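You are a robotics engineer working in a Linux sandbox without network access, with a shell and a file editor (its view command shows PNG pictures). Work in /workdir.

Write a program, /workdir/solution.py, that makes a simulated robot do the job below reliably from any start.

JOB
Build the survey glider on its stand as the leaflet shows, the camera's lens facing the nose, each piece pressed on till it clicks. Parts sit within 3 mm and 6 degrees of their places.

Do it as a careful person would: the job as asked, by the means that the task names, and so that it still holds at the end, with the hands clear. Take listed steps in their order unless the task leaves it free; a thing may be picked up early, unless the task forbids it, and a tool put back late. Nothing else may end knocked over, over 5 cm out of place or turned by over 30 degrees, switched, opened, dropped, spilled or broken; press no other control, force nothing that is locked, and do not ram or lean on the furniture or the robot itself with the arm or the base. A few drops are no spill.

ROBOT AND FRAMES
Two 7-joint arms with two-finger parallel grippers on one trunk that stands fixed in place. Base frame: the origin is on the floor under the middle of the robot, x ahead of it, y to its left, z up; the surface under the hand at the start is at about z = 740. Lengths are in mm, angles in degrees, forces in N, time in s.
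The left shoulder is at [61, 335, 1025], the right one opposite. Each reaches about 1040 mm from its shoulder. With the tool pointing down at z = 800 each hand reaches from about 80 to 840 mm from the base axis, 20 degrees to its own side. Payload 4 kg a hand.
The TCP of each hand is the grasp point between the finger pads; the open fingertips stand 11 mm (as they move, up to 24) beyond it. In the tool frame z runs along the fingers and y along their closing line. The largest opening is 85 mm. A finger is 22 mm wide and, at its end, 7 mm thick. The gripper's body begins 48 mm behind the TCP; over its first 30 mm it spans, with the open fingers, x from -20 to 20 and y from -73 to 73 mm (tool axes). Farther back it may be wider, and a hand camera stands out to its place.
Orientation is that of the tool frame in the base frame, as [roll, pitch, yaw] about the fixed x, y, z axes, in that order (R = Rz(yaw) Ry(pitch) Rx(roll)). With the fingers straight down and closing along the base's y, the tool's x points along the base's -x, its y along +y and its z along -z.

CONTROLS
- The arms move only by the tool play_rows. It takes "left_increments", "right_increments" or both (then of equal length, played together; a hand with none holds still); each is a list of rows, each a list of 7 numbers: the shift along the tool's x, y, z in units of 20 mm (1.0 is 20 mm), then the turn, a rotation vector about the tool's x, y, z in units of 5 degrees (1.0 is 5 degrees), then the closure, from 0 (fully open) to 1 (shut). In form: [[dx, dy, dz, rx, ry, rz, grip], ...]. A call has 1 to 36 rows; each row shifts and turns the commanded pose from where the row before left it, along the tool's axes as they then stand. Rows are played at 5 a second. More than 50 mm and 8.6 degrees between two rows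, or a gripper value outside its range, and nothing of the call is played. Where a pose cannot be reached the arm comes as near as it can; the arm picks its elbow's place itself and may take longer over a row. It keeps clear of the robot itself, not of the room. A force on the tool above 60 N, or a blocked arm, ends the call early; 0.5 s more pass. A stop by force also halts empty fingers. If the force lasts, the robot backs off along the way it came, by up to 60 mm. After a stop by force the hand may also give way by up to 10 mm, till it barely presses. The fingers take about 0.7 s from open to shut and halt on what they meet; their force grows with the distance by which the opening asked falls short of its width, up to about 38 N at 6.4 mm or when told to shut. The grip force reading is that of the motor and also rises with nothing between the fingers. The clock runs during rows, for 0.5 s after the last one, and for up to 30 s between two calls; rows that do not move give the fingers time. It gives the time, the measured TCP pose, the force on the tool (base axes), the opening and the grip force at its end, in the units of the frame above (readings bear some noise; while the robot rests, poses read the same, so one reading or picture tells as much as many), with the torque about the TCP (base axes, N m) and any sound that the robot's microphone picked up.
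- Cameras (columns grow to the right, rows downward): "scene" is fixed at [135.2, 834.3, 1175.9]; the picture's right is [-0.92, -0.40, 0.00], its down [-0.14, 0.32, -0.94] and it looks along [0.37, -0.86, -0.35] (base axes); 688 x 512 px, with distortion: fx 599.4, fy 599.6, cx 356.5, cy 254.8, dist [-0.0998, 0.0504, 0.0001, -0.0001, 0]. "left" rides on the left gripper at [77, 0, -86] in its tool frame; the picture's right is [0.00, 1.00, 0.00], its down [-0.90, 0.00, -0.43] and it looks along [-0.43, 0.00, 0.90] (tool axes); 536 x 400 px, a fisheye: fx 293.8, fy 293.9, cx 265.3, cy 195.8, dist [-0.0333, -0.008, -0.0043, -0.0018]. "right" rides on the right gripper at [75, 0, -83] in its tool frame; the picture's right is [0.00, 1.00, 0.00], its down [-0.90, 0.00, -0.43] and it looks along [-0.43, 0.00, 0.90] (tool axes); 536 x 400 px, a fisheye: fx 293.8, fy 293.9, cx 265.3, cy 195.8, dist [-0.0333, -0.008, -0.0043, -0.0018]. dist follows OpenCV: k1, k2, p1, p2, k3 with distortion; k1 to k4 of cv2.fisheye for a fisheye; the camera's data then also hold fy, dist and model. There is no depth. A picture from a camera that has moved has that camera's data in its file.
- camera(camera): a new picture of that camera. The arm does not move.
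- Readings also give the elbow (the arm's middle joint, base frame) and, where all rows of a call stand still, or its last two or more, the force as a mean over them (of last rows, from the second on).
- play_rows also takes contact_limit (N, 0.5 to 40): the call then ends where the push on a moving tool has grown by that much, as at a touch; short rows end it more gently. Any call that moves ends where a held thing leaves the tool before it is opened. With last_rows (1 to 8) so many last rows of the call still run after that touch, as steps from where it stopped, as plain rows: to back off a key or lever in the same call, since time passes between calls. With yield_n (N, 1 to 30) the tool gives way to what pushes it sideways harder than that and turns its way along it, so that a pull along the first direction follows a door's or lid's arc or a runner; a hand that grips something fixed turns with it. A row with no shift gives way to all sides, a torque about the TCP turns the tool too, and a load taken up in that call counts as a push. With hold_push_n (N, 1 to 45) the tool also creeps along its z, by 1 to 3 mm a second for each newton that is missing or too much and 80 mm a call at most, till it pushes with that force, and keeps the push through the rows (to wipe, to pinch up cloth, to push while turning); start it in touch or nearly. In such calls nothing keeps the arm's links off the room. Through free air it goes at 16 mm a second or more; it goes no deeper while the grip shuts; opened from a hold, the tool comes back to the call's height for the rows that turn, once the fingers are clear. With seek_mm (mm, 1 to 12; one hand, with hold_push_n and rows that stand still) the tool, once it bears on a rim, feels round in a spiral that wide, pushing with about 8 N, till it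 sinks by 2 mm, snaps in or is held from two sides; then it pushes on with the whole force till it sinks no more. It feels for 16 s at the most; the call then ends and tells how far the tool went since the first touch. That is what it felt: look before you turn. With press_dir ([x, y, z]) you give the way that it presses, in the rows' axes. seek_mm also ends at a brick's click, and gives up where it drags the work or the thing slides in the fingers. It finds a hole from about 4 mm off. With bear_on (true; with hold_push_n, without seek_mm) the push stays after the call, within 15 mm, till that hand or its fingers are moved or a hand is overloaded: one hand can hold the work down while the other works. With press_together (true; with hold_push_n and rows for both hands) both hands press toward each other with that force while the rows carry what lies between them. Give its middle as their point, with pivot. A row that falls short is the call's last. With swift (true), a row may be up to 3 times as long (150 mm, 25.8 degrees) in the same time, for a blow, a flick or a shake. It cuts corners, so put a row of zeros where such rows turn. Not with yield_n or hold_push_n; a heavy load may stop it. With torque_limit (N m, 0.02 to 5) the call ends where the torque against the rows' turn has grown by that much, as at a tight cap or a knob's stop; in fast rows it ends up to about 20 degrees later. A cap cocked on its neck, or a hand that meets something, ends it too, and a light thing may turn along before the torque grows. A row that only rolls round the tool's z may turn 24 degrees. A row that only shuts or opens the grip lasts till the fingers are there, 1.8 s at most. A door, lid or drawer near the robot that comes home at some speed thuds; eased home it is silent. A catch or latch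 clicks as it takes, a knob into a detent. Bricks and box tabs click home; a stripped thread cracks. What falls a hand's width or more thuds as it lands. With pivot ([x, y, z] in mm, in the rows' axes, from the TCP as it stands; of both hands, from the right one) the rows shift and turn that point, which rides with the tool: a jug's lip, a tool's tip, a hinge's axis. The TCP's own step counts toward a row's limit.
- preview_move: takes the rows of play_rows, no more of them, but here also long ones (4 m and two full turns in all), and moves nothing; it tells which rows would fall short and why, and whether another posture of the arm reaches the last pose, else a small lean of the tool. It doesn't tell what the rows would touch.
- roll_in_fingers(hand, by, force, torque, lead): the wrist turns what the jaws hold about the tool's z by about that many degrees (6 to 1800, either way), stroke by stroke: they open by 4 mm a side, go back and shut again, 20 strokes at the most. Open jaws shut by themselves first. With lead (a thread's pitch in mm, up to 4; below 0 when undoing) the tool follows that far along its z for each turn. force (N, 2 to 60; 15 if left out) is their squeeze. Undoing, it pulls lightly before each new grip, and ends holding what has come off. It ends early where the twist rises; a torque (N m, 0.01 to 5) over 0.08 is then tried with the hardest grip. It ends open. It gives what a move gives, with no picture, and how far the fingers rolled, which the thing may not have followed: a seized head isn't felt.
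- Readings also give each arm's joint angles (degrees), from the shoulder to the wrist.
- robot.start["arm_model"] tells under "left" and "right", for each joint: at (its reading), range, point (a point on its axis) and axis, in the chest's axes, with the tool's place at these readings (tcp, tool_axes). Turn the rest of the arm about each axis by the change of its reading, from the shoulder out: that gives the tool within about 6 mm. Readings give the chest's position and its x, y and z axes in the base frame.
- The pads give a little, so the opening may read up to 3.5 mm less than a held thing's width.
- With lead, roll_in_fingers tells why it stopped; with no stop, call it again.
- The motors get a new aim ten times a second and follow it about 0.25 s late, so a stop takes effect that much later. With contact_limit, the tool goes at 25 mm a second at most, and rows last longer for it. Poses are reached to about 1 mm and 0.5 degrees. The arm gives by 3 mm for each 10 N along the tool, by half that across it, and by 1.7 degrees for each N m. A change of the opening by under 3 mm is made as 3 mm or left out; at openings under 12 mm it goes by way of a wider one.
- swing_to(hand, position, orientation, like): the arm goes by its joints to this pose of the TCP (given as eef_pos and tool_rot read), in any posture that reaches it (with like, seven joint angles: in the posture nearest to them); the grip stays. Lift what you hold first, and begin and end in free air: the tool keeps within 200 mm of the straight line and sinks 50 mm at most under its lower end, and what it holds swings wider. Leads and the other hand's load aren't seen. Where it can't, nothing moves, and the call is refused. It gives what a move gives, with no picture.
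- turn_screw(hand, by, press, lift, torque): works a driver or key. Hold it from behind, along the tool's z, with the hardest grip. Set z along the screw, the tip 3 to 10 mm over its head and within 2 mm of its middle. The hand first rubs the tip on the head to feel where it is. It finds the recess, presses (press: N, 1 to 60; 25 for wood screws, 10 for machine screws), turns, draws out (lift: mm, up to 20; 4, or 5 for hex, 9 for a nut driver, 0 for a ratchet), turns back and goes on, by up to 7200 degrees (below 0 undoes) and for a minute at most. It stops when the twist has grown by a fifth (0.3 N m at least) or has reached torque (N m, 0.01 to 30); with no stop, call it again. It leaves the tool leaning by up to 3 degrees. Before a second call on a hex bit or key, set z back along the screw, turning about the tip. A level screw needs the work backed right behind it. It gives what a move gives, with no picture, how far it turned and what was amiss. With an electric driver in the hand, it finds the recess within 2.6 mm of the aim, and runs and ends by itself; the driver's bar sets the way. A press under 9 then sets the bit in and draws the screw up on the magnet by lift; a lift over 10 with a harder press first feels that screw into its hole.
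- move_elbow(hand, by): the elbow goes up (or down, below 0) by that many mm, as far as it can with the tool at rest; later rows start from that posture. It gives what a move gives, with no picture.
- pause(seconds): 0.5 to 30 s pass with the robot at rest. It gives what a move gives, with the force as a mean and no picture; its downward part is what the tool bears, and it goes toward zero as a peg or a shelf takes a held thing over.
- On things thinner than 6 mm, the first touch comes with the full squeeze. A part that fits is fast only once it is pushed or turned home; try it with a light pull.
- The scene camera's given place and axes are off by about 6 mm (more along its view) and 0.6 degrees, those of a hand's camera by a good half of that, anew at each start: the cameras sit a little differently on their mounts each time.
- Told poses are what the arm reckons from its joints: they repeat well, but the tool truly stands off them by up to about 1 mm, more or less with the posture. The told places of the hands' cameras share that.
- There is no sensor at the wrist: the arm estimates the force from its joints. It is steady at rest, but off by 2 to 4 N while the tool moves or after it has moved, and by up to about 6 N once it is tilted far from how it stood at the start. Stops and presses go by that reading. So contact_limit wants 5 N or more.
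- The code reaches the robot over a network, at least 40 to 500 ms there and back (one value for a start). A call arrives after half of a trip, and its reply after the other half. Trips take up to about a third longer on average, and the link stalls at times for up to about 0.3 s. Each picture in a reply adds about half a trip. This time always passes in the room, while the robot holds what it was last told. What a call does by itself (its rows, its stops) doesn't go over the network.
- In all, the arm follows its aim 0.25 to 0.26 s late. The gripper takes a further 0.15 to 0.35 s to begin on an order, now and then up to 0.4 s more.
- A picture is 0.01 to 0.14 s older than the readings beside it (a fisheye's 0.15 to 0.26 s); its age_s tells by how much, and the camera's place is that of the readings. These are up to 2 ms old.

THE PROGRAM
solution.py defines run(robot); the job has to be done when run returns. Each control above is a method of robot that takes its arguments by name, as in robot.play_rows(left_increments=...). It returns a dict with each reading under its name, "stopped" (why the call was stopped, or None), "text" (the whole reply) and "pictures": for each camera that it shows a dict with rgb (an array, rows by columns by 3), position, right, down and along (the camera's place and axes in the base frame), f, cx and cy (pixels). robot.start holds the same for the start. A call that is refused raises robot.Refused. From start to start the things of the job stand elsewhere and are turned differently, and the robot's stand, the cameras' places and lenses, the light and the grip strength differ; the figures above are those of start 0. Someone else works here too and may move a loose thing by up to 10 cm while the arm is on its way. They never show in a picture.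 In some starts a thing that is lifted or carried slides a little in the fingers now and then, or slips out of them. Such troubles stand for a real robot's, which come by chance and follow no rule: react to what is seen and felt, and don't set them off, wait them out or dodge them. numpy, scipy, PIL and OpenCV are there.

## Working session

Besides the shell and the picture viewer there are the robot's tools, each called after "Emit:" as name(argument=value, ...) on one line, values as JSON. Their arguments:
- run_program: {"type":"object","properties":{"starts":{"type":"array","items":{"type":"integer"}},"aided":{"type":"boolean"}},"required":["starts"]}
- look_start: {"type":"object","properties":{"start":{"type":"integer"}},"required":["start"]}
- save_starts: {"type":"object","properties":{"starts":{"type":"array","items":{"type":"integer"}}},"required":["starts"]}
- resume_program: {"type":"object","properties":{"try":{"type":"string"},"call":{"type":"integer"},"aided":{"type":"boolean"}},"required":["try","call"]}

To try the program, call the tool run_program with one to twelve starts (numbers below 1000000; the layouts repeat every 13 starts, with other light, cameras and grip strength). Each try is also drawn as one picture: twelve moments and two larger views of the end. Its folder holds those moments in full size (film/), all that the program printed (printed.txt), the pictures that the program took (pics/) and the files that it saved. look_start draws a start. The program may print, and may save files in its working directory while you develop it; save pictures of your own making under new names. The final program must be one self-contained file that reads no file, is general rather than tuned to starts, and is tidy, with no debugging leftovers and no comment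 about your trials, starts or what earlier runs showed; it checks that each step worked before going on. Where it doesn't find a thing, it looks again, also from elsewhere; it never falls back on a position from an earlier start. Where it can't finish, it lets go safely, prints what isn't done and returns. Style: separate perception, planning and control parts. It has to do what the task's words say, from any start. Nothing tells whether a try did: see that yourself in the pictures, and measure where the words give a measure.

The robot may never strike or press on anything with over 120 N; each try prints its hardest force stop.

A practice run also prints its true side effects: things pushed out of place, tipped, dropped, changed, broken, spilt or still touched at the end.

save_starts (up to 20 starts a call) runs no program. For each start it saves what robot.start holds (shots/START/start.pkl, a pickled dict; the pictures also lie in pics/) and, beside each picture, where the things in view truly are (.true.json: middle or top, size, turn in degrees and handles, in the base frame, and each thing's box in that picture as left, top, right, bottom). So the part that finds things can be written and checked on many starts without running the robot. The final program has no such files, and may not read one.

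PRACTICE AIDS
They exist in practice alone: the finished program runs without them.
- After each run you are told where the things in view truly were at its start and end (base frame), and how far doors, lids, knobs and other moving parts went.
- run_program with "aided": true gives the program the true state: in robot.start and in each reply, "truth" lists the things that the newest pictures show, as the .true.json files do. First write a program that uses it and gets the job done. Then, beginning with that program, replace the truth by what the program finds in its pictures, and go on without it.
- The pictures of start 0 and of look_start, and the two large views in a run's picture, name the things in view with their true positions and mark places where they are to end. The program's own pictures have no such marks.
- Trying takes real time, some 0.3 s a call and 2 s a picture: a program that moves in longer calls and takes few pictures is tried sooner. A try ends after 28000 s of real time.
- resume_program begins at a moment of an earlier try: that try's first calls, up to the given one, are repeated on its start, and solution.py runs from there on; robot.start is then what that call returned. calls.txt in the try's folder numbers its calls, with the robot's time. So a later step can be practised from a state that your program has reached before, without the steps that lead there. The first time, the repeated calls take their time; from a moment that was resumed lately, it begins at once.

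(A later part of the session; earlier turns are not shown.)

```bash
cd /workdir && cat src/c2_search.py src/c3_measure.py src/d_arms.py
```

```text
# ======================================================================================================
# Perception: finding things
# ======================================================================================================

def calibrate_on_pads(views):
    """Shifts the common mount of one open hand's views till the finger pads stand where the pictures show them."""
    rest = Shape([solid for i, solid in enumerate(fingers(85).solids) if i not in (0, 5)])
    pads = Body(PADS, np.eye(4), (6, 6, 6, 0.01, 0.01, 0.01))
    fit([pads], [view.seen_from(np.eye(4), [(rest, np.eye(4))]) for view in views], reaches=(20, 12, 6, 3, 2))
    for view in views:
        view.mount = shift(-pads.place[:3, 3]) @ view.mount


def calibrate_on_board(board, view_sets):
    """Turns each hand's mount about the pads till all views agree on the board. Gives the board's pose."""
    body = Body(Shape(BOARD.solids + RACK.solids), board, (5, 5, 0.1, 0.01, 0.01, 2))
    fit([body], sum(view_sets, []), reaches=(6, 4, 3),
        loose=[(views, (0.01, 0.01, 0.01, 0.1, 0.1, 0.1)) for views in view_sets])
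    return body.place


def top_view(views, colour, corner, cell, size):
    """A map of the board's plane: for each cell, how much of the views that show it see the colour there (0 to 1)."""
    cells = np.dstack([pixel_grid(size) * cell + corner, np.full(size, BOARD_TOP)])
    total, weight = np.zeros(size), np.full(size, 1e-3)
    for view in views:
        pixels = view.project(cells).astype(np.float32)
        free = view.uncovered([]).astype(np.float32)
        share = cv2.remap(free, pixels, None, cv2.INTER_NEAREST) * unit(view.eye - cells)[..., 2] ** 4
        total, weight = total + share * cv2.remap(view.alike(colour), pixels, None, cv2.INTER_LINEAR), weight + share
    return (total / weight).astype(np.float32)


def find_board(views):
    """The pose of the board, with x pointing away from the robot, or None."""
    corner, cell = np.array([0.0, -800.0]), 5.0
    green, tried = top_view(views, "board", corner, cell, (320, 220)), []
    for yaw in range(-30, 31, 2):
        points = np.dstack([(pixel_grid((201, 141)) - (70, 100)) * cell, np.zeros((201, 141))])
        inside, near = (over_board(points, turn(Z * yaw), margin) for margin in (-4, 25))
        _, score, _, at = cv2.minMaxLoc(cv2.matchTemplate(green, (2.0 * inside - near).astype(np.float32), cv2.TM_CCORR))
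        tried.append((score, shift((*(np.add(at, (70, 100)) * cell + corner), BOARD_TOP)) @ turn(Z * yaw)))
    board = Body(Shape(BOARD.solids + RACK.solids), max(tried, key=lambda entry: entry[0])[1], (30, 30, 0.01, 0.01, 0.01, 10))
    fit([board], views, reaches=(20, 10, 5, 3))
    return board.place if board.support > 0.2 else None


def find_leaflet(views, board):
    """The pose of the leaflet, which leans on its easel behind the board."""
    across, up = np.meshgrid(np.linspace(-1.15, 1.15, 17), np.linspace(-0.15, 1.15, 11))
    points = np.stack([148 * up, 210 * across, 8 + 257 * up], -1).reshape(-1, 3)
    sign = np.where((np.abs(across) < 1) & (up > 0) & (up < 1), 1.0, -1.0).ravel()
    places = [board @ shift((x, y, TABLE_TOP - BOARD_TOP)) @ turn(Z * yaw) for x in range(130, 280, 15)
              for y in range(-210, 211, 20) for yaw in range(-20, 21, 5)]
    points, scores = np.array([apply(place, points) for place in places]), 0.0
    for view in views:
        paper = (cv2.blur(view.alike("white"), (7, 7)) - 0.35) * view.uncovered([])
        seen = cv2.remap(paper, view.project(points).astype(np.float32), None, cv2.INTER_NEAREST)
        scores = scores + seen @ sign
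    leaflet = Body(LEAFLET, places[np.argmax(scores)], (15, 15, 0.01, 0.01, 0.01, 5))
    fit([leaflet], views, reaches=(12, 6, 3))
    return leaflet.place


def over_board(points, board, margin=0.0):
    return (np.abs(apply(inverse(board), points)[..., :2]) < np.add((150, 390), margin)).all(-1)


def ground_level(points, board, margin=0.0):
    return np.where(over_board(points, board, margin), BOARD_TOP, TABLE_TOP)


def filled(view, colour):
    """The likeness of a view's pixels to a colour, with the beam's holes and rings filled in."""
    size = 15 if colour == "red" else 3
    return cv2.morphologyEx(view.alike(colour), cv2.MORPH_CLOSE, cv2.getStructuringElement(cv2.MORPH_ELLIPSE, (size,) * 2))


def patches(view, colour, free, board):
    """The pixels of each patch of a colour on or near the board."""
    mask = cv2.morphologyEx(((filled(view, colour) > 0.5) & free).astype(np.uint8), cv2.MORPH_OPEN, np.ones((3, 3), np.uint8))
    count, labels, stats, _ = cv2.connectedComponentsWithStats(mask)
    for label in np.nonzero(stats[1:, cv2.CC_STAT_AREA] >= 40)[0] + 1:
        pixels = np.argwhere(labels == label)[:, ::-1]
        points = view.ground(pixels, BOARD_TOP + 8)
        keep = over_board(points, board @ shift(X * 60), 160) & (unit(view.eye - points)[:, 2] > 0.6)
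        if keep.sum() >= 40:
            yield pixels[keep]


def stencils(view, shape, place, zoom):
    """Pictures of a shape, one for each of its colours: +1 on it, -1 just around it. Also their corner's pixel."""
    solids = sorted(shape.solids, key=lambda solid: -np.linalg.norm(apply(place, solid.centre) - view.eye))
    polygons = [view.patch(solid, place) * zoom for solid in solids]
    corner = np.floor(np.vstack(polygons).min(0)) - 3
    size = (np.ceil(np.vstack(polygons).max(0)) + 4 - corner).astype(int)
    covered = np.zeros(size[::-1], np.uint8)
    for polygon in polygons:
        cv2.fillConvexPoly(covered, ((polygon - corner) * 8).round().astype(np.int32), 1, shift=3)
    rim = cv2.dilate(covered, np.ones((5, 5), np.uint8)) - covered
    return (covered - 0.7 * rim).astype(np.float32), corner


def guesses(view, kind, pixels, free, board):
    """Resting poses in which a kind of piece would cover a patch, best first."""
    spot = view.ground(pixels.mean(0), BOARD_TOP + 8)
    size = kind.shape.radius * view.focal[0] / np.linalg.norm(spot - view.eye)
    if not 0.08 * size ** 2 < len(pixels) < 14 * size ** 2:
        return []
    zoom = min(1.0, 30 / size)
    low, high = (pixels.min(0) - 2 * size - 12) * zoom, (pixels.max(0) + 2 * size + 12) * zoom
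    picture = cv2.warpAffine(cv2.GaussianBlur((filled(view, kind.colour) - 0.5) * free, (0, 0), 0.4 / zoom),
                             np.array([[zoom, 0, -low[0]], [0, zoom, -low[1]]]), tuple(np.ceil(high - low).astype(int)))
    found = []
    for rank, up in enumerate(kind.ups):
        rest = shift((*spot[:2], ground_level(spot, board)))
        tried = []
        for yaw in np.linspace(0, 360, 4 * int(np.clip(kind.shape.radius / 5, 6, 18)), endpoint=False):
            place = rest @ turn(Z * yaw) @ kind.resting(up)
            stencil, corner = stencils(view, kind.shape, place, zoom)
            if (np.array(stencil.shape) <= picture.shape).all():
                _, score, _, at = cv2.minMaxLoc(cv2.matchTemplate(picture, stencil, cv2.TM_CCORR))
                middle = apply(place, kind.shape.centre)
                moved = view.ground(view.project(middle) + (at + low - corner) / zoom, middle[2])
                tried.append((2 * score / np.abs(stencil).sum(), yaw, shift(moved - middle) @ place))
        kept = []
        for score, yaw, place in sorted(tried, key=lambda entry: -entry[0]):
            if score > 0.3 and len(kept) < (4 if rank == 0 else 2) and not any(similar(kind, place, p) for _, p in kept):
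                kept.append((score - 0.03 * (rank > 0), place))
        found += kept
    found.sort(key=lambda entry: -entry[0])
    return [place for score, place in found if score > found[0][0] - 0.15]


def similar(kind, a, b):
    """Whether two poses of a piece differ so little that a fit would lead from one to the other."""
    return any(distance < 10 and twist < 35
               for distance, twist in (apart(a @ twin, b, kind.shape.centre) for twin in kind.twins))


def best_views(views, shape, place, count=4):
    """Those of the views that show a placed shape, nearest first."""
    middle = apply(place, shape.centre)
    showing = [view for view in views if view.shows(view.project(middle), 12)]
    return sorted(showing, key=lambda view: np.linalg.norm(middle - view.eye))[:count]


def refine(kind, place, views, blockers, slack=(15, 15, 4, 5, 5, 20)):
    """The fitted body of a piece that lies near a pose."""
    body = Body(kind.shape, place, slack)
    views = best_views(views, kind.shape, place)
    if views:
        fit([body], views, blockers, reaches=(8, 4, 3, 2))
    return body


def end_over_end(kind, place):
    """The pose of a pin with its ends changed over."""
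    return place @ turn(Y * 180, kind.shape.centre)


def credit(kind, body):
    """The evidence for a fitted piece, with a bonus if it lies the usual way up."""
    usual = min(angle(body.place[2, :3] @ twin[:3, :3], kind.ups[0]) for twin in kind.twins) < 45
    return body.evidence + 0.03 * body.seen * usual


def remeasure(kind, place, views, blockers):
    """Like refine, but also tries the poses that a fit can't reach: slid along the piece, or turned to look alike."""
    best = refine(kind, place, views, blockers)
    lengthwise = np.eye(3)[np.ptp(kind.shape.corners, axis=0).argmax()]
    for slide in (10, -10):
        if best.support < 0.7:
            rival = refine(kind, best.place @ shift(slide * lengthwise), views, blockers)
            best = rival if rival.evidence > best.evidence + 3 else best
    rivals = [refine(kind, best.place @ turn(vector, kind.shape.centre), views, blockers) for vector in kind.mix_ups]
    return max([best, *rivals], key=lambda body: credit(kind, body) + 3 * (body is best))


def sightings(colour, views, known, board):
    """The patches of a colour that no known (shape, pose) explains, as (view, pixels, free mask), clearest first."""
    confusing = [(shape, place) for shape, place in known if shape in (LEAFLET, STAND.shape) or shape is not RACK
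                 and (colour == "dark" or any(solid.colour == colour for solid in shape.solids))]
    found = []
    for view in views:
        free, whole = view.uncovered(confusing), view.uncovered([], 5)
        for pixels in patches(view, colour, free, board):
            spot = view.ground(pixels.mean(0), BOARD_TOP)
            cut, outside = not whole[pixels[:, 1], pixels[:, 0]].all(), not over_board(spot, board)
            found.append((np.linalg.norm(spot - view.eye) + 200 * cut + 200 * outside, view, pixels, free))
    return [sighting[1:] for sighting in sorted(found, key=lambda sighting: sighting[0])]


def discover(wanted, views, known, board):
    """Finds pieces of one colour beside the known (shape, pose); wanted lists a kind for each piece.

    Gives (kind, body): first the sure finds, then doubtful ones that don't overlap these.
    """
    wanted, sure, doubtful, tried_spots = list(wanted), [], [], []
    for view, pixels, free in sightings(wanted[0].colour, views, known, board):
        while wanted:
            taken = [(kind.shape, body.place) for kind, body in sure]
            free = free & view.uncovered(taken)
            pixels = pixels[free[pixels[:, 1], pixels[:, 0]]]
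            spot = view.ground(pixels.mean(0), BOARD_TOP + 8) if len(pixels) >= 40 else None
            if spot is None or sum(np.linalg.norm(spot - tried_spot) < 15 for tried_spot in tried_spots) >= 2:
                break
            tried_spots.append(spot)
            tried = [(kind, refine(kind, place, views, known + taken)) for kind in KINDS if kind.colour == wanted[0].colour
                     for place in guesses(view, kind, pixels, free, board)]
            kind, body = max(tried, key=lambda entry: credit(*entry), default=(None, None))
            if kind not in wanted or body.support < 0.3:
                break
            body = remeasure(kind, body.place, views, known + taken)
            if body.support < 0.62 or not over_board(body.place[:3, 3], board, 20) and body.support < 0.7:
                doubtful += [(kind, body)] * (body.support > 0.42)
                break
            sure.append((kind, body))
            wanted.remove(kind)
    for kind, body in sorted(doubtful, key=lambda entry: -entry[1].evidence):
        if kind in wanted and gap(kind.shape, body.place, [(k.shape, b.place) for k, b in sure]) > -3:
            sure.append((kind, body))
            wanted.remove(kind)
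    return sure


# ======================================================================================================
# Perception: measuring a held or seated piece
# ======================================================================================================

OTHER_ARM_SLACK = (2, 2, 2, 0.25, 0.25, 0.25)


def support_in(body, view):
    """The share of a fitted body's outline that lies on edges in one of its views; 1 if that shows too little."""
    part, traces = copy.copy(body), [trace for trace in body.traces or () if trace.view is view]
    if traces:
        rate(part, traces)
    return part.support if traces and part.seen > 60 else 1.0


def held_body(kind, inside, own, views, blockers, loose):
    """The fitted body of a piece in the fingers of the hand that took the view own, and its pose in that hand.

    It can slide and tip only along the pads, and the farther it seems to have done so, the clearer that has to be.
    The mounts of the loose views are taken to be a little off.
    """
    def fitted(start):
        copies = {view: copy.copy(view) for view in views}
        slack = (2.5, 2 if own in loose else 0.8, 2.5, 2, 3, 4)
        body = Body(kind.shape, own.tool @ start, slack, own.tool[:3, :3], apply(inverse(start), 15 * Z))
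        fit([body], list(copies.values()), blockers, loose=[([copies[view]], OTHER_ARM_SLACK) for view in loose])
        body.evidence -= np.dot(apart(body.place, own.tool @ inside, body.pivot), (1.5, 0.8))
        worst = min(support_in(body, view) for view in copies.values())
        return body, own.mount @ inverse(copies[own].camera) @ body.place, worst

    best = fitted(inside)
    tips = [turn(tip * Y, 15 * Z) for tip in (8, -8, 17, -17, 28, -28)]
    for change in [shift(6 * way) for way in (Z, -Z, X, -X)] + tips:
        if best[2] < (0.75 if len(views) > 1 else 0.6):
            rival = fitted(change @ inside)
            best = rival if rival[2] > 0.45 and rival[0].beats(best[0], 5) else best
    return best[:2]


def is_reversed(body, blockers):
    """Whether the collar of a fitted long pin fits better with the ends changed over."""
    rival = Body(body.shape, end_over_end(LONG_PIN, body.place), (1, 1, 1, 1, 1, 1))
    fit([rival], [trace.view for trace in body.traces], blockers, reaches=(3, 2))
    return rival.evidence > body.evidence + 12


@functools.lru_cache(None)
def assembly(parts):
    """One shape for some (kind, seat), in the beam's frame."""
    return Shape([Solid(solid.colour, solid.corners + seat, 3 if solid.radius > 60 else 2)
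                  for kind, seat in parts for solid in kind.shape.solids])


def glider_body(built, base):
    """The stand with all that is built on it, to be fitted. It stands level on the board."""
    level = frame(base[:3, 1], Z, (*base[:2, 3], BOARD_TOP + POST_HEIGHT))
    return Body(assembly(tuple(built)), level, (8, 8, 1.5, 0.4, 0.4, 3), pivot=(0, 0, 0))


def seated_body(step, place, views, blockers):
    """The fitted body of a piece that should sit at a pose, but may stand anywhere up its stroke."""
    best = None
    for height in np.arange(0, step.stroke + 5, 7):
        if best is None or best.support < 0.6:
            body = Body(step.kind.shape, shift(height * Z) @ place, (2, 2, 5, 2, 2, 4), pivot=(0, 0, 0))
            fit([body], views, blockers, reaches=(8, 4, 3, 2))
            best = body if best is None or body.evidence > best.evidence + 8 else best
    return best

# ======================================================================================================
# Planning: reach and paths
# ======================================================================================================

SIDE = {"left": 1, "right": -1}
SHOULDER = np.array([61.0, 335.0, 1025.0])
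UPPER_ARM, FOREARM, WRIST_TO_TCP = 420.8, 314.3, 309.5
SWIVELS = np.array([5.0, 15, 25, 35, 45])
JOINT_AXES = np.array([-Z, Y, Z, Y, Z, Y, Z])
JOINT_LIMITS = np.array([168.0, 120, 168, 143, 168, 115, 170])
SIDEWAYS_ROOM, ELBOW_SAG = 620.0, 40.0


def other(hand):
    return "left" if hand == "right" else "right"


def signed_angles(a, b, axis):
    return np.degrees(np.arctan2((np.cross(a, b) * axis).sum(-1), (a * b).sum(-1)))


@dataclass
class Posture:
    """A way for an arm to hold a pose. The strain is 0 in comfort and over 1 out of reach."""
    joints: np.ndarray
    elbow: np.ndarray
    wrist: np.ndarray
    strain: float


def posture(hand, tool):
    """The easiest posture with the elbow up and a little out. The right arm mirrors the left one."""
    mirror = np.diag([1, SIDE[hand], 1, 1])
    tool = mirror @ tool @ mirror
    wrist = tool[:3, 3] - WRIST_TO_TCP * tool[:3, 2]
    span, line = np.linalg.norm(wrist - SHOULDER), unit(wrist - SHOULDER)
    along = np.clip((UPPER_ARM ** 2 - FOREARM ** 2 + span ** 2) / (2 * span), 0, UPPER_ARM - 0.1)
    up = unit(Z - line * line[2])
    around = np.outer(np.cos(np.radians(SWIVELS)), up) + np.outer(np.sin(np.radians(SWIVELS)), np.cross(up, line))
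    elbows = SHOULDER + along * line + np.sqrt(UPPER_ARM ** 2 - along ** 2) * around
    upper, fore, point = unit(elbows - SHOULDER), unit(wrist - elbows), tool[:3, 2]
    lift, bend, nod = unit(np.cross(Z, upper)), unit(np.cross(upper, fore)), unit(np.cross(fore, point))
    joints = np.column_stack([signed_angles(lift, Y, Z), signed_angles(Z, upper, lift),
                              signed_angles(lift, bend, upper), signed_angles(upper, fore, bend),
                              signed_angles(bend, nod, fore), signed_angles(fore, point, nod),
                              signed_angles(nod, -tool[:3, 1], point)])
    rise = np.degrees(np.arcsin(line[2]) + np.arccos(along / UPPER_ARM))
    strains = [(np.abs(joints[:, 4]) - 70) / 60, (joints[:, 5] - 95) / 18, (np.abs(SWIVELS - 25) - 10) / 40,
               1 + (np.maximum(elbows[:, 1], wrist[1]) - SIDEWAYS_ROOM) / 50]
    usual = joints[len(SWIVELS) // 2]
    common = max(0, (span - 690) / 41, (330 - span) / 65, (rise - 78) / 20, (32 - usual[5]) / 20, (abs(usual[6]) - 115) / 40)
    strains = np.maximum(np.max(strains, 0), common)
    best = np.argmin(strains + np.abs(SWIVELS - 25) / 1000)
    return Posture(joints[best], apply(mirror, elbows[best]), apply(mirror, wrist), float(strains[best]))


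def linkage(joints):
    """The left arm's joint axes, elbow and wrist (with the tool's axes) at some joint angles."""
    rotations = list(itertools.accumulate(Rotation.from_rotvec(JOINT_AXES * np.radians(joints)[:, None]).as_matrix(), np.dot))
    elbow = SHOULDER + UPPER_ARM * rotations[2][:, 2]
    wrist = pose(rotations[6] * [-1, -1, 1], elbow + FOREARM * rotations[4][:, 2])
    return np.einsum("ijk,ik->ij", rotations, JOINT_AXES), elbow, wrist


def follow(hand, joints, poses):
    """The joint angles after an arm has gone through some poses with the least motion, as its controller does.

    None if it comes near a joint's end, a straight wrist or the side of the room, nearer than it already is.
    """
    def margins(joints, elbow):
        return np.r_[JOINT_LIMITS - np.abs(joints), joints[3] - 12, np.abs(joints[[1, 5]]) - 8, (SIDEWAYS_ROOM + 20 - elbow[1]) / 5,
                     (elbow[2] - SHOULDER[2] - 60) / 5]

    mirror = np.diag([1, SIDE[hand], 1, 1])
    axes, elbow, wrist = linkage(joints)
    least = np.minimum(margins(joints, elbow) - 4, 0)
    for tool in poses:
        levers = wrist[:3, 3] - np.array([SHOULDER] * 3 + [elbow] + [wrist[:3, 3]] * 3)
        slopes = np.vstack([np.radians(np.cross(axes, levers)).T, axes.T])
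        joints = joints + np.linalg.pinv(slopes) @ offset(wrist, mirror @ tool @ mirror @ shift(-Z * WRIST_TO_TCP))
        axes, elbow, wrist = linkage(joints)
        if (margins(joints, elbow) < least).any():
            return None
    return joints


def settled(hand, joints, tool):
    """The joint angles at a pose once a sagging elbow has been lifted; None if the wrist is flipped or wound up."""
    easiest = posture(hand, tool)
    if joints is None or joints[5] < 0 or np.abs(joints - easiest.joints)[[4, 6]].max() > 100:
        return None
    return easiest.joints if easiest.elbow[2] - linkage(joints)[1][2] > ELBOW_SAG else joints


def home(hand):
    """Where a hand waits, high up on its own side."""
    return frame(SIDE[hand] * X * -1, -Z, (480, 370 * SIDE[hand], 1060))


def swing_and_roll(start, goal, roll_near=0.0):
    """The rotation vector that swings the fingers the short way, and the roll about them that is left to do."""
    swing = unit(np.cross(start[:3, 2], goal[:3, 2])) * angle(start[:3, 2], goal[:3, 2])
    roll = signed_angles((turn(swing) @ start)[:3, 0], goal[:3, 0], goal[:3, 2])
    return swing, float(roll_near + (roll - roll_near + 180) % 360 - 180)


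def between(start, goal, step, step_angle, roll_near=0.0):
    """Poses along a straight line from start to goal; the hand rolls the way round that is nearer to roll_near."""
    swing, roll = swing_and_roll(start, goal, roll_near)
    way = goal[:3, 3] - start[:3, 3]
    count = int(np.ceil(max(np.linalg.norm(way) / step, np.hypot(roll, np.linalg.norm(swing)) / step_angle, 1)))
    return [pose((turn(swing * s) @ start @ turn(Z * roll * s))[:3, :3], start[:3, 3] + way * s)
            for s in np.arange(count + 1) / count]
```

```bash
cd /workdir && cat src/e_plan.py
```

```text
# ======================================================================================================
# Planning: the scene, and ways through it
# ======================================================================================================

@dataclass(eq=False)
class Piece:
    """A loose piece. It has no place while it is missing or in a hand."""
    kind: Kind
    place: np.ndarray = None


@dataclass
class Hold:
    """A piece in a hand; inside is its pose in the tool frame. A doubtful one is to be put down and looked at anew."""
    hand: str
    piece: Piece
    inside: np.ndarray
    grip: Grip
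    passed: bool = False
    doubtful: bool = False


class Scene:
    """What is known of the workplace.

    base is the beam's frame on the stand, and built lists (kind, seat) in that frame; setbacks lists the
    (hand, pose) at which something has failed during the present step.
    """

    def __init__(self, arms):
        self.arms = arms
        self.board = self.leaflet = self.base = self.hold = None
        self.built, self.to_do, self.setbacks = [(STAND, (0, 0, -POST_HEIGHT))], list(STEPS), []
        self.loose = [Piece(kind) for kind in KINDS if kind is not STAND for _ in range(kind.count)]

    def missing(self):
        return [piece for piece in self.loose if piece.place is None and not (self.hold and self.hold.piece is piece)]

    def mark_done(self, step, piece, seat):
        self.to_do.remove(step)
        self.setbacks.clear()
        self.loose.remove(piece)
        self.built.append((step.kind, step.seat))
        if step.kind is BEAM:
            self.base = self.base @ seat

    def wariness(self, hand, tool):
        """The cost of going back to about where this hand has had setbacks."""
        differences = [apart(tool, at) for which, at in self.setbacks if which == hand]
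        return sum(2.5 * ramp(distance, 200, 120) * ramp(twist, 35, 5) for distance, twist in differences)

    def after(self, steps):
        """The scene with the pieces of these steps on the glider."""
        later = copy.copy(self)
        later.built = self.built + [(step.kind, step.seat) for step in steps]
        return later

    def surroundings(self, but=()):
        """The (shape, pose) of all that stands on the table, apart from the glider."""
        return [(RACK, self.board), (LEAFLET, self.leaflet),
                *[(piece.kind.shape, piece.place) for piece in self.loose if piece.place is not None and piece not in but]]

    def glider(self):
        return [] if self.base is None else [(kind.shape, self.base @ shift(seat)) for kind, seat in self.built]

    def things(self, but=()):
        return self.surroundings(but) + self.glider()

    def obstacles(self, but=()):
        return [(GROUND, self.board), *self.things(but)]

    def hand(self, hand, tool=None, opening=None):
        """The (shape, pose) of a hand and of what it holds; as it stands now, unless told otherwise."""
        tool = self.arms.tool(hand) if tool is None else tool
        parts = [(gripper(self.arms.opening(hand) if opening is None else opening), tool)]
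        if self.hold and self.hold.hand == hand:
            parts.append((self.hold.piece.kind.shape, tool @ self.hold.inside))
        return parts


def arms_touch(tools):
    """Whether the two arms come too near each other with the hands at these poses."""
    lines = []
    for hand, tool in tools.items():
        arm = posture(hand, tool)
        joints = SHOULDER * [1, SIDE[hand], 1], arm.elbow, arm.wrist, apply(tool, -190 * Z)
        lines.append(np.vstack([np.linspace(a, b, 7) for a, b in zip(joints, joints[1:])]))
    return np.linalg.norm(lines[0][:, None] - lines[1], axis=2).min() < 140


def routes(scene, hand, goal, opening):
    """Clear ways to a pose, the shortest first, each as a list of legs (pose, roll). A held piece is carried low."""
    start, idle = scene.arms.tool(hand), scene.arms.tool(other(hand))
    obstacles = scene.obstacles() + scene.hand(other(hand))
    carrying = bool(scene.hold) and scene.hold.hand == hand

    def room(tool):
        return min(gap(shape, place, obstacles) for shape, place in scene.hand(hand, tool, opening))

    ends = [(tool, min(room(tool), 12) - 1) for tool in (start, goal)]
    crowded = arms_touch({hand: start, other(hand): idle})

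    def passable(tool):
        margin = min(12, *[least + 0.12 * np.linalg.norm(tool[:3, 3] - end[:3, 3]) for end, least in ends])
        near_start = np.linalg.norm(tool[:3, 3] - start[:3, 3]) < 120
        return room(tool) > margin and (crowded and near_start or not arms_touch({hand: tool, other(hand): idle}))

    def length(a, b, roll):
        twist = np.hypot(roll, angle(a[:3, 2], b[:3, 2]))
        height = max(0, (a[2, 3] + b[2, 3]) / 2 - 880) * carrying
        return max(np.linalg.norm(a[:3, 3] - b[:3, 3]), 3 * twist) + 2 * height + 80

    stops = [goal, start, home(hand)]
    for end in (start, goal):
        inward = unit((SHOULDER * [1, SIDE[hand], 0] - end[:3, 3]) * [1, 1, 0])
        stops += [shift(Z * 45) @ end, shift(Z * 100) @ end, end @ shift(-Z * 80), shift(170 * Z + 110 * inward) @ end,
                  *[shift(70 * aside) @ end for aside in (X, -X, Y, -Y)], frame(end[:3, 1], -Z, end[:3, 3] + 50 * Z)]
    ahead = [0] + [length(stop, goal, swing_and_roll(stop, goal)[1]) for stop in stops[1:]]
    queue = [(0.0, 0, 0.0, 1, 1, scene.arms.joints(hand), [])] * bool(passable(goal))
    reached, order = set(), itertools.count(1)
    while queue:
        _, _, cost, last, here, joints, legs = heapq.heappop(queue)
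        if here in reached:
            continue
        if legs:
            poses = between(stops[last], stops[here], 20, 6, legs[-1][1])[1:]
            joints = settled(hand, follow(hand, joints, poses), stops[here])
            if joints is None or not all(map(passable, poses[::-1])):
                continue
        if here == 0:
            yield legs
            continue
        reached.add(here)
        for there in set(range(len(stops))) - reached:
            short = swing_and_roll(stops[here], stops[there])[1]
            for roll in [short] + [short - np.copysign(360, short)] * (abs(short) > 40):
                total, way = cost + length(stops[here], stops[there], roll), legs + [(stops[there], roll)]
                heapq.heappush(queue, (total + ahead[there], next(order), total, here, there, joints, way))


def viewpoints(scene, hand, mount, target, other_eye):
    """Poses from which a hand's camera sees a point from the side, across the other camera's sight; best first."""
    obstacles, busy = scene.obstacles() + scene.hand(other(hand)), scene.arms.tool(other(hand))
    level, queue = np.array([1.0, 1, 0]), []
    for bearing, slope, distance in itertools.product(range(0, 360, 30), (22, 38), (180, 250)):
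        sight = turn(Z * bearing) @ turn(Y * (90 + slope))
        eye = target - distance * sight[:3, 2]
        in_line = abs(unit(sight[:3, 2] * level) @ unit((target - other_eye) * level))
        reaching_over = ramp(SIDE[hand] * (eye - target)[1], 120, -60)
        cost = 0.6 * in_line + reaching_over + distance / 250 + slope / 80
        for roll, nod in itertools.product((0, 180, 70, -70, 125, -125), (8, 22, 36)):
            rotation = (sight @ turn(Z * roll) @ turn(Y * nod))[:3, :3]
            tool = pose(rotation, eye - rotation @ mount[:3, 3])
            arm = posture(hand, tool)
            if arm.strain < 0.8 and abs(arm.wrist[1]) < 560 and arm.wrist[2] > 960:
                effort = 1.5 * arm.strain + abs(nod - 15) / 100 + apart(tool, scene.arms.tool(hand))[1] / 400
                queue.append((cost + effort + scene.wariness(hand, tool), tool))
    marks = target + np.array(list(itertools.product((-8, 8), (-8, 8), (-12, 10))))
    for _, tool in sorted(queue, key=lambda entry: entry[0]):
        shape, eye = gripper(FULL_OPENING), apply(tool, mount[:3, 3])
        if (apply(tool, shape.corners)[:, 2].min() > BOARD_TOP + 70 and gap(shape, tool, obstacles, 25) > 20
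                and not arms_touch({hand: tool, other(hand): busy})
                and hidden(eye, marks, [(fingers(FULL_OPENING), tool), *obstacles]).mean() < 0.3):
            yield tool


def hidden(eye, points, things):
    """Which points something hides from the eye, not counting what lies just around them."""
    rays, depth = unit(points - eye), np.linalg.norm(points - eye, axis=1)
    entries = [solid.entry(apply(inverse(place), eye), rays @ place[:3, :3]) for shape, place in things for solid in shape.solids]
    return np.min(entries, 0) < depth - 28


# ======================================================================================================
# Planning: picking, passing, seating and putting down
# ======================================================================================================

PASSING_COST, PUTTING_DOWN_COST, NUDGING_COST = 2.0, 8.0, 14.0
OVERHANGING = (GREEN_WING, RED_WING, TAILPLANE)


@dataclass
class Seating:
    """seat is the piece's pose in the beam's frame."""
    cost: float
    seat: np.ndarray


@dataclass
class Meeting:
    """place is where the piece is held out; grasp is how the other hand takes it."""
    cost: float
    place: np.ndarray
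    grasp: Grasp


@dataclass
class Pick:
    """The hand goes to the tool pose along its fingers, with these at this opening."""
    cost: float
    hand: str
    piece: Piece
    grasp: Grasp
    tool: np.ndarray
    opening: float


def backed_off(tool, opening, things):
    """The nearest pose back along the fingers at which they are clear of all things, as if they were shut too."""
    poses = [tool @ shift(-Z * back) for back in range(30, 101, 10)]
    return next((at for at in poses if all(gap(gripper(o), at, things) > 11 for o in (0, opening))), poses[-1])


def lookout(scene, hand, pick):
    """A pose above a grasp and a little aside, for a first close look."""
    poses = [shift(Z * height) @ pick.tool @ shift(Y * aside) for height in (80, 115, 55) for aside in (35, -35, 0)]
    return next((at for at in poses if posture(hand, at).strain < 0.85 and gap(gripper(FULL_OPENING), at, scene.obstacles()) > 12),
                backed_off(pick.tool, FULL_OPENING, scene.things()))


def on_line(tool, goal):
    """Whether a hand has only to go along its fingers to get to a pose."""
    return np.linalg.norm(apply(inverse(goal), tool[:3, 3])[:2]) < 3 and apart(tool, goal)[1] < 4


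def gripped(grasp, before):
    """A piece's pose in the tool frame once the pads have squared and centred it, from the pose before."""
    planned = inverse(grasp.tool)
    tips = apply(grasp.tool, Z * fingertip(grasp.grip.width))
    return shift((apply(before, tips) - apply(planned, tips)) * [1, 0, 1]) @ planned


def nearest_grasp(hold):
    """The grasp that a hold was meant to be."""
    return min((grasp for grasp in hold.piece.kind.grasps if grasp.grip is hold.grip),
               key=lambda grasp: sum(apart(grasp.tool, inverse(hold.inside))))


def cheapest(options):
    return min((option for option in options if option), key=lambda option: option.cost, default=None)


class StepPlanner:
    """Plans for one line of the leaflet, in the scene as it is known now."""

    def __init__(self, scene, step):
        self.scene, self.step, self.kind = scene, step, step.kind
        self.seatings, self.sequels = {}, {}

    def seating(self, hand, inside, width):
        """How a hand that holds the piece like this can press it on, or None."""
        obstacles, found = self.scene.obstacles(), []
        for twin in STAND.twins if self.kind is BEAM else self.kind.twins:
            seat = shift(self.step.seat) @ twin
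            tool = self.scene.base @ seat @ inverse(inside)
            lean = angle(tool[:3, 2], -Z)
            strain = max(posture(hand, shift(Z * height) @ tool).strain for height in (0, self.step.stroke + 25))
            if lean < 35 and strain < 0.92:
                rooms = [min(gap(gripper(opening), shift(Z * height) @ tool, obstacles, 4) for opening in (width, width + 10))
                         for height in (0, 7)]
                if rooms[1] > 0.5:
                    cost = 2 * strain ** 2 + lean / 60 + 1.5 * ramp(rooms[0], 2, -1) + self.scene.wariness(hand, tool)
                    cost += 0.6 * crowding(self.scene, self.scene.base @ seat) if self.kind is BEAM else 0
                    found.append(Seating(cost, seat))
        return cheapest(found)

    def seating_with(self, hand, grasp):
        if (hand, grasp.family) not in self.seatings:
            self.seatings[hand, grasp.family] = self.seating(hand, inverse(grasp.tool), grasp.grip.width)
        return self.seatings[hand, grasp.family]

    def meeting(self, giver, inside, width, near):
        """How a hand that holds the piece like this can pass it to the other one for seating, or None."""
        giving, best = inverse(inside), None
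        grips = [(gripper(width), giving), (gripper(width + 12), giving)]
        options = [(grasp.cost + seating.cost, grasp) for grasp in self.kind.grasps
                   if grasp.grip.use == PRESSING and angle(grasp.tool[:3, 2], giving[:3, 2]) > 65
                   and (seating := self.seating_with(other(giver), grasp))]
        for cost, grasp in sorted(options, key=lambda option: option[0]):
            if best and cost > best.cost - 0.8:
                break
            room = gap(gripper(grasp.grip.width), grasp.tool, grips, 6)
            if room > 2 and (room := gap(gripper(grasp.grip.width + 14), grasp.tool, grips, room)) > 2:
                spot = self.meeting_place({giver: giving, other(giver): grasp.tool}, near)
                best = cheapest([best, spot and Meeting(cost + (6 - room) / 4 + spot[0], spot[1], grasp)])
        return best

    def meeting_place(self, tools, near):
        """The (cost, pose) of the piece, low over the board, at which both hands can hold it like this, or None."""
        left, right = tools["left"][:3, 2], tools["right"][:3, 2]
        vee = inverse(frame(right - left, 0.01 * tools["left"][:3, 0] - left - right, self.kind.shape.centre))
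        points = [apply(self.scene.board, (x, y, z)) for x in (-50, 20) for y in (-240, -170, 170, 240) for z in (100, 150, 210)]
        options = [(np.linalg.norm((point - near)[:2]) / 600 + (point[2] - BOARD_TOP - 100) / 100
                    + (abs(swing) + abs(pitch) + abs(roll)) / 200, point, swing, pitch, roll)
                   for point in points for swing in (0, 25, -25, 50, -50) for pitch in (0, 20, 45) for roll in (0, 15, -15)]
        obstacles, best = self.scene.obstacles(), None
        for cost, point, swing, pitch, roll in sorted(options, key=lambda option: option[0]):
            if best and cost > best[0] - 0.15:
                break
            place = shift(point) @ turn(Z * swing) @ turn(-Y * pitch) @ turn(X * roll) @ vee
            held, strain = {hand: place @ tool for hand, tool in tools.items()}, 0.0
            for hand, back in itertools.product(SIDE, (0, 70)):
                strain = strain if strain > 0.8 else max(strain, posture(hand, held[hand] @ shift(-Z * back)).strain)
            cost += 2 * strain ** 2 + sum(self.scene.wariness(hand, tool) for hand, tool in held.items())
            if strain > 0.8 or best and cost > best[0] or arms_touch(held):
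                continue
            shapes = [(self.kind.shape, place), *[(gripper(50), tool) for tool in held.values()]]
            if all(gap(shape, at, obstacles, 25) > 20 and apply(at, shape.corners)[:, 2].min() > BOARD_TOP + 45
                   for shape, at in shapes):
                best = cost, place
        return best

    def sequel(self, hand, grasp, near):
        """What it costs to get the piece seated once this hand holds it like this."""
        if (hand, grasp.family) not in self.sequels:
            seating = grasp.grip.use == PRESSING and self.seating_with(hand, grasp)
            meeting = not seating and grasp.grip.use != SHIFTING and self.meeting(hand, inverse(grasp.tool), grasp.grip.width, near)
            self.sequels[hand, grasp.family] = (seating.cost if seating else PASSING_COST + meeting.cost if meeting
                                                else PUTTING_DOWN_COST)
        return self.sequels[hand, grasp.family]

    def pick(self, pieces, hands=tuple(SIDE), limit=np.inf):
        return plan_pick(self.scene, pieces, hands, limit, self.sequel)


def approach(scene, hand, piece, grasp):
    """How a hand can take a lying piece with this grasp, or None. At a cost, it may nudge other loose pieces."""
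    width, tool = grasp.grip.width, piece.place @ grasp.tool
    rise = max(0.0, -gap(gripper(width), tool, [(GROUND, scene.board)]))
    tool = shift(Z * rise) @ tool
    strain = max(posture(hand, tool @ shift(-Z * back)).strain for back in (0, 60))
    if rise > 4 or strain > 0.92:
        return None
    itself, found = [(piece.kind.shape, piece.place)], []
    fixed = [(BOARD_EDGE, scene.board), *scene.things(but=scene.loose)]
    for spare in (16, 9):
        opening = min(width + spare, FULL_OPENING)
        way = [(gripper(opening), tool @ shift(-Z * back)) for back in (0, 20, 45)] + [(gripper(width), tool)]
        if min(gap(shape, at, fixed, 2) for shape, at in way) > 1 and gap(*way[0], itself, 2) > 1:
            room = min(gap(shape, at, scene.things(but=[piece]), 7) for shape, at in way)
            cost = grasp.cost + 2 * strain ** 2 + rise / 4 + (spare < 16) / 2 + scene.wariness(hand, tool)
            cost += (7 - room) / 4 + NUDGING_COST * (room < 1.5)
            found += [Pick(cost, hand, piece, grasp, tool, opening)] * (room > -6)
    return cheapest(found)


def plan_pick(scene, pieces, hands=tuple(SIDE), limit=np.inf, sequel=None):
    """The best way to take one of these pieces, or None; sequel gives the cost of what has to follow a grasp."""
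    options, best = [], None
    for piece, grasp in [(piece, grasp) for piece in pieces for grasp in piece.kind.grasps]:
        tool = piece.place @ grasp.tool
        lean = angle(tool[:3, 2], -Z)
        for hand in hands if lean < 36 else ():
            effort = lean / 40 + max(0, -SIDE[hand] * tool[1, 3]) / 300 + apart(tool, scene.arms.tool(hand))[1] / 400
            least = effort + grasp.cost + 2 * posture(hand, tool).strain ** 2
            least += (PUTTING_DOWN_COST, PASSING_COST, 0)[grasp.grip.use] if sequel else 0
            options.append((least, effort, hand, piece, grasp))
    for least, effort, hand, piece, grasp in sorted(options, key=lambda option: option[0]):
        if least > (best.cost - 0.3 if best else limit):
            break
        if (pick := approach(scene, hand, piece, grasp)) and not (best and pick.cost + effort > best.cost):
            pick.cost += effort + (sequel(hand, grasp, piece.place[:3, 3]) if sequel else 0)
            best = cheapest([best, pick])
    return best if best and best.cost < limit else None


def planner_for(scene, kind):
    return StepPlanner(scene, next(step for step in scene.to_do if step.kind is kind))


@functools.lru_cache(None)
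def shadow(step):
    """The room from a seated piece down to the board, in the beam's frame."""
    corners = step.kind.shape.corners + step.seat
    low, high = corners.min(0), corners.max(0)
    return Shape([Solid(None, box((low[0], high[0]), (low[1], high[1]), (-POST_HEIGHT, high[2])), 6)])


def crowding(scene, base):
    """How much the pieces that are needed after the wings would lie in their shadow, with the beam at this pose."""
    shadows = [(shadow(step), base) for step in STEPS if step.kind in (GREEN_WING, RED_WING)]
    return sum(ramp(gap(piece.kind.shape, piece.place, shadows, 60), 60, 10) for piece in scene.loose
               if piece.place is not None and piece.kind not in (BEAM, LONG_PIN, SHORT_PIN, GREEN_WING))


def overshadowed(scene, step, pieces):
    """One of these pieces that would be hard to take once this step is done, or None."""
    later = scene.after([step])
    for piece in pieces if step.kind in OVERHANGING else ():
        room = gap(piece.kind.shape, piece.place, [(shadow(step), scene.base)], 80)
        if room < 80 and (now := planner_for(scene, piece.kind).pick([piece])):
            if room < 15 or not planner_for(later, piece.kind).pick([piece], limit=now.cost + 1.0):
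                return piece
    return None


def blocking(scene, wanted, pieces):
    """One of these pieces that can be taken, and that keeps the fingers from one of the wanted ones, or None."""
    for target, piece in itertools.product(wanted, pieces):
        if piece is not target and gap(piece.kind.shape, piece.place, [(target.kind.shape, target.place)], 60) < 60:
            without = copy.copy(scene)
            without.loose = [other_piece for other_piece in scene.loose if other_piece is not piece]
            if plan_pick(without, [target], limit=NUDGING_COST) and plan_pick(scene, [piece], limit=NUDGING_COST):
                return piece
    return None


def plan_put_down(scene):
    """A free place on the board for the held piece, if possible one from which it can be used in its turn; or None."""
    hold, kind, here = scene.hold, scene.hold.piece.kind, scene.arms.tool(scene.hold.hand)
    step = planner_for(scene, kind).step
    planner = StepPlanner(scene.after(scene.to_do[:scene.to_do.index(step)]), step)
    shadows = [(shadow(earlier), scene.base) for earlier in STEPS[:STEPS.index(step)] if earlier.kind in OVERHANGING]
    ups = [twin[:3, :3] @ unit(up) for up in kind.ups for twin in kind.twins]
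    rest = kind.resting(min(ups, key=lambda up: angle(up, -inverse(hold.inside)[:3, 2])))
    places = [scene.board @ shift((x, y, 0)) @ turn(Z * yaw) @ rest
              for x in range(-120, 121, 30) for y in range(-345, 346, 30) for yaw in range(0, 360, 30)]
    things, found = scene.things(), []
    for place in sorted(places, key=lambda place: np.dot(apart(place @ inverse(hold.inside), here), (1, 0.5))):
        tool = place @ inverse(hold.inside)
        if (over_board(apply(place, kind.shape.corners), scene.board, -12).all()
                and (room := gap(kind.shape, place, things, 22)) > 12 and posture(hold.hand, tool).strain < 0.7
                and gap(gripper(hold.grip.width + 16), tool, things) > 8):
            shade = 20 - gap(kind.shape, place, shadows, 20)
            pick = shade < 15 and planner.pick([Piece(kind, place)])
            cost = (pick.cost if pick else 2 * NUDGING_COST) + (22 - room + shade) / 5
            found.append((cost + 2 * scene.wariness(hold.hand, tool), place))
            if found[-1][0] < PASSING_COST + 2.5 or len(found) > 150:
                break
    return min(found, key=lambda entry: entry[0])[1] if found else None
```

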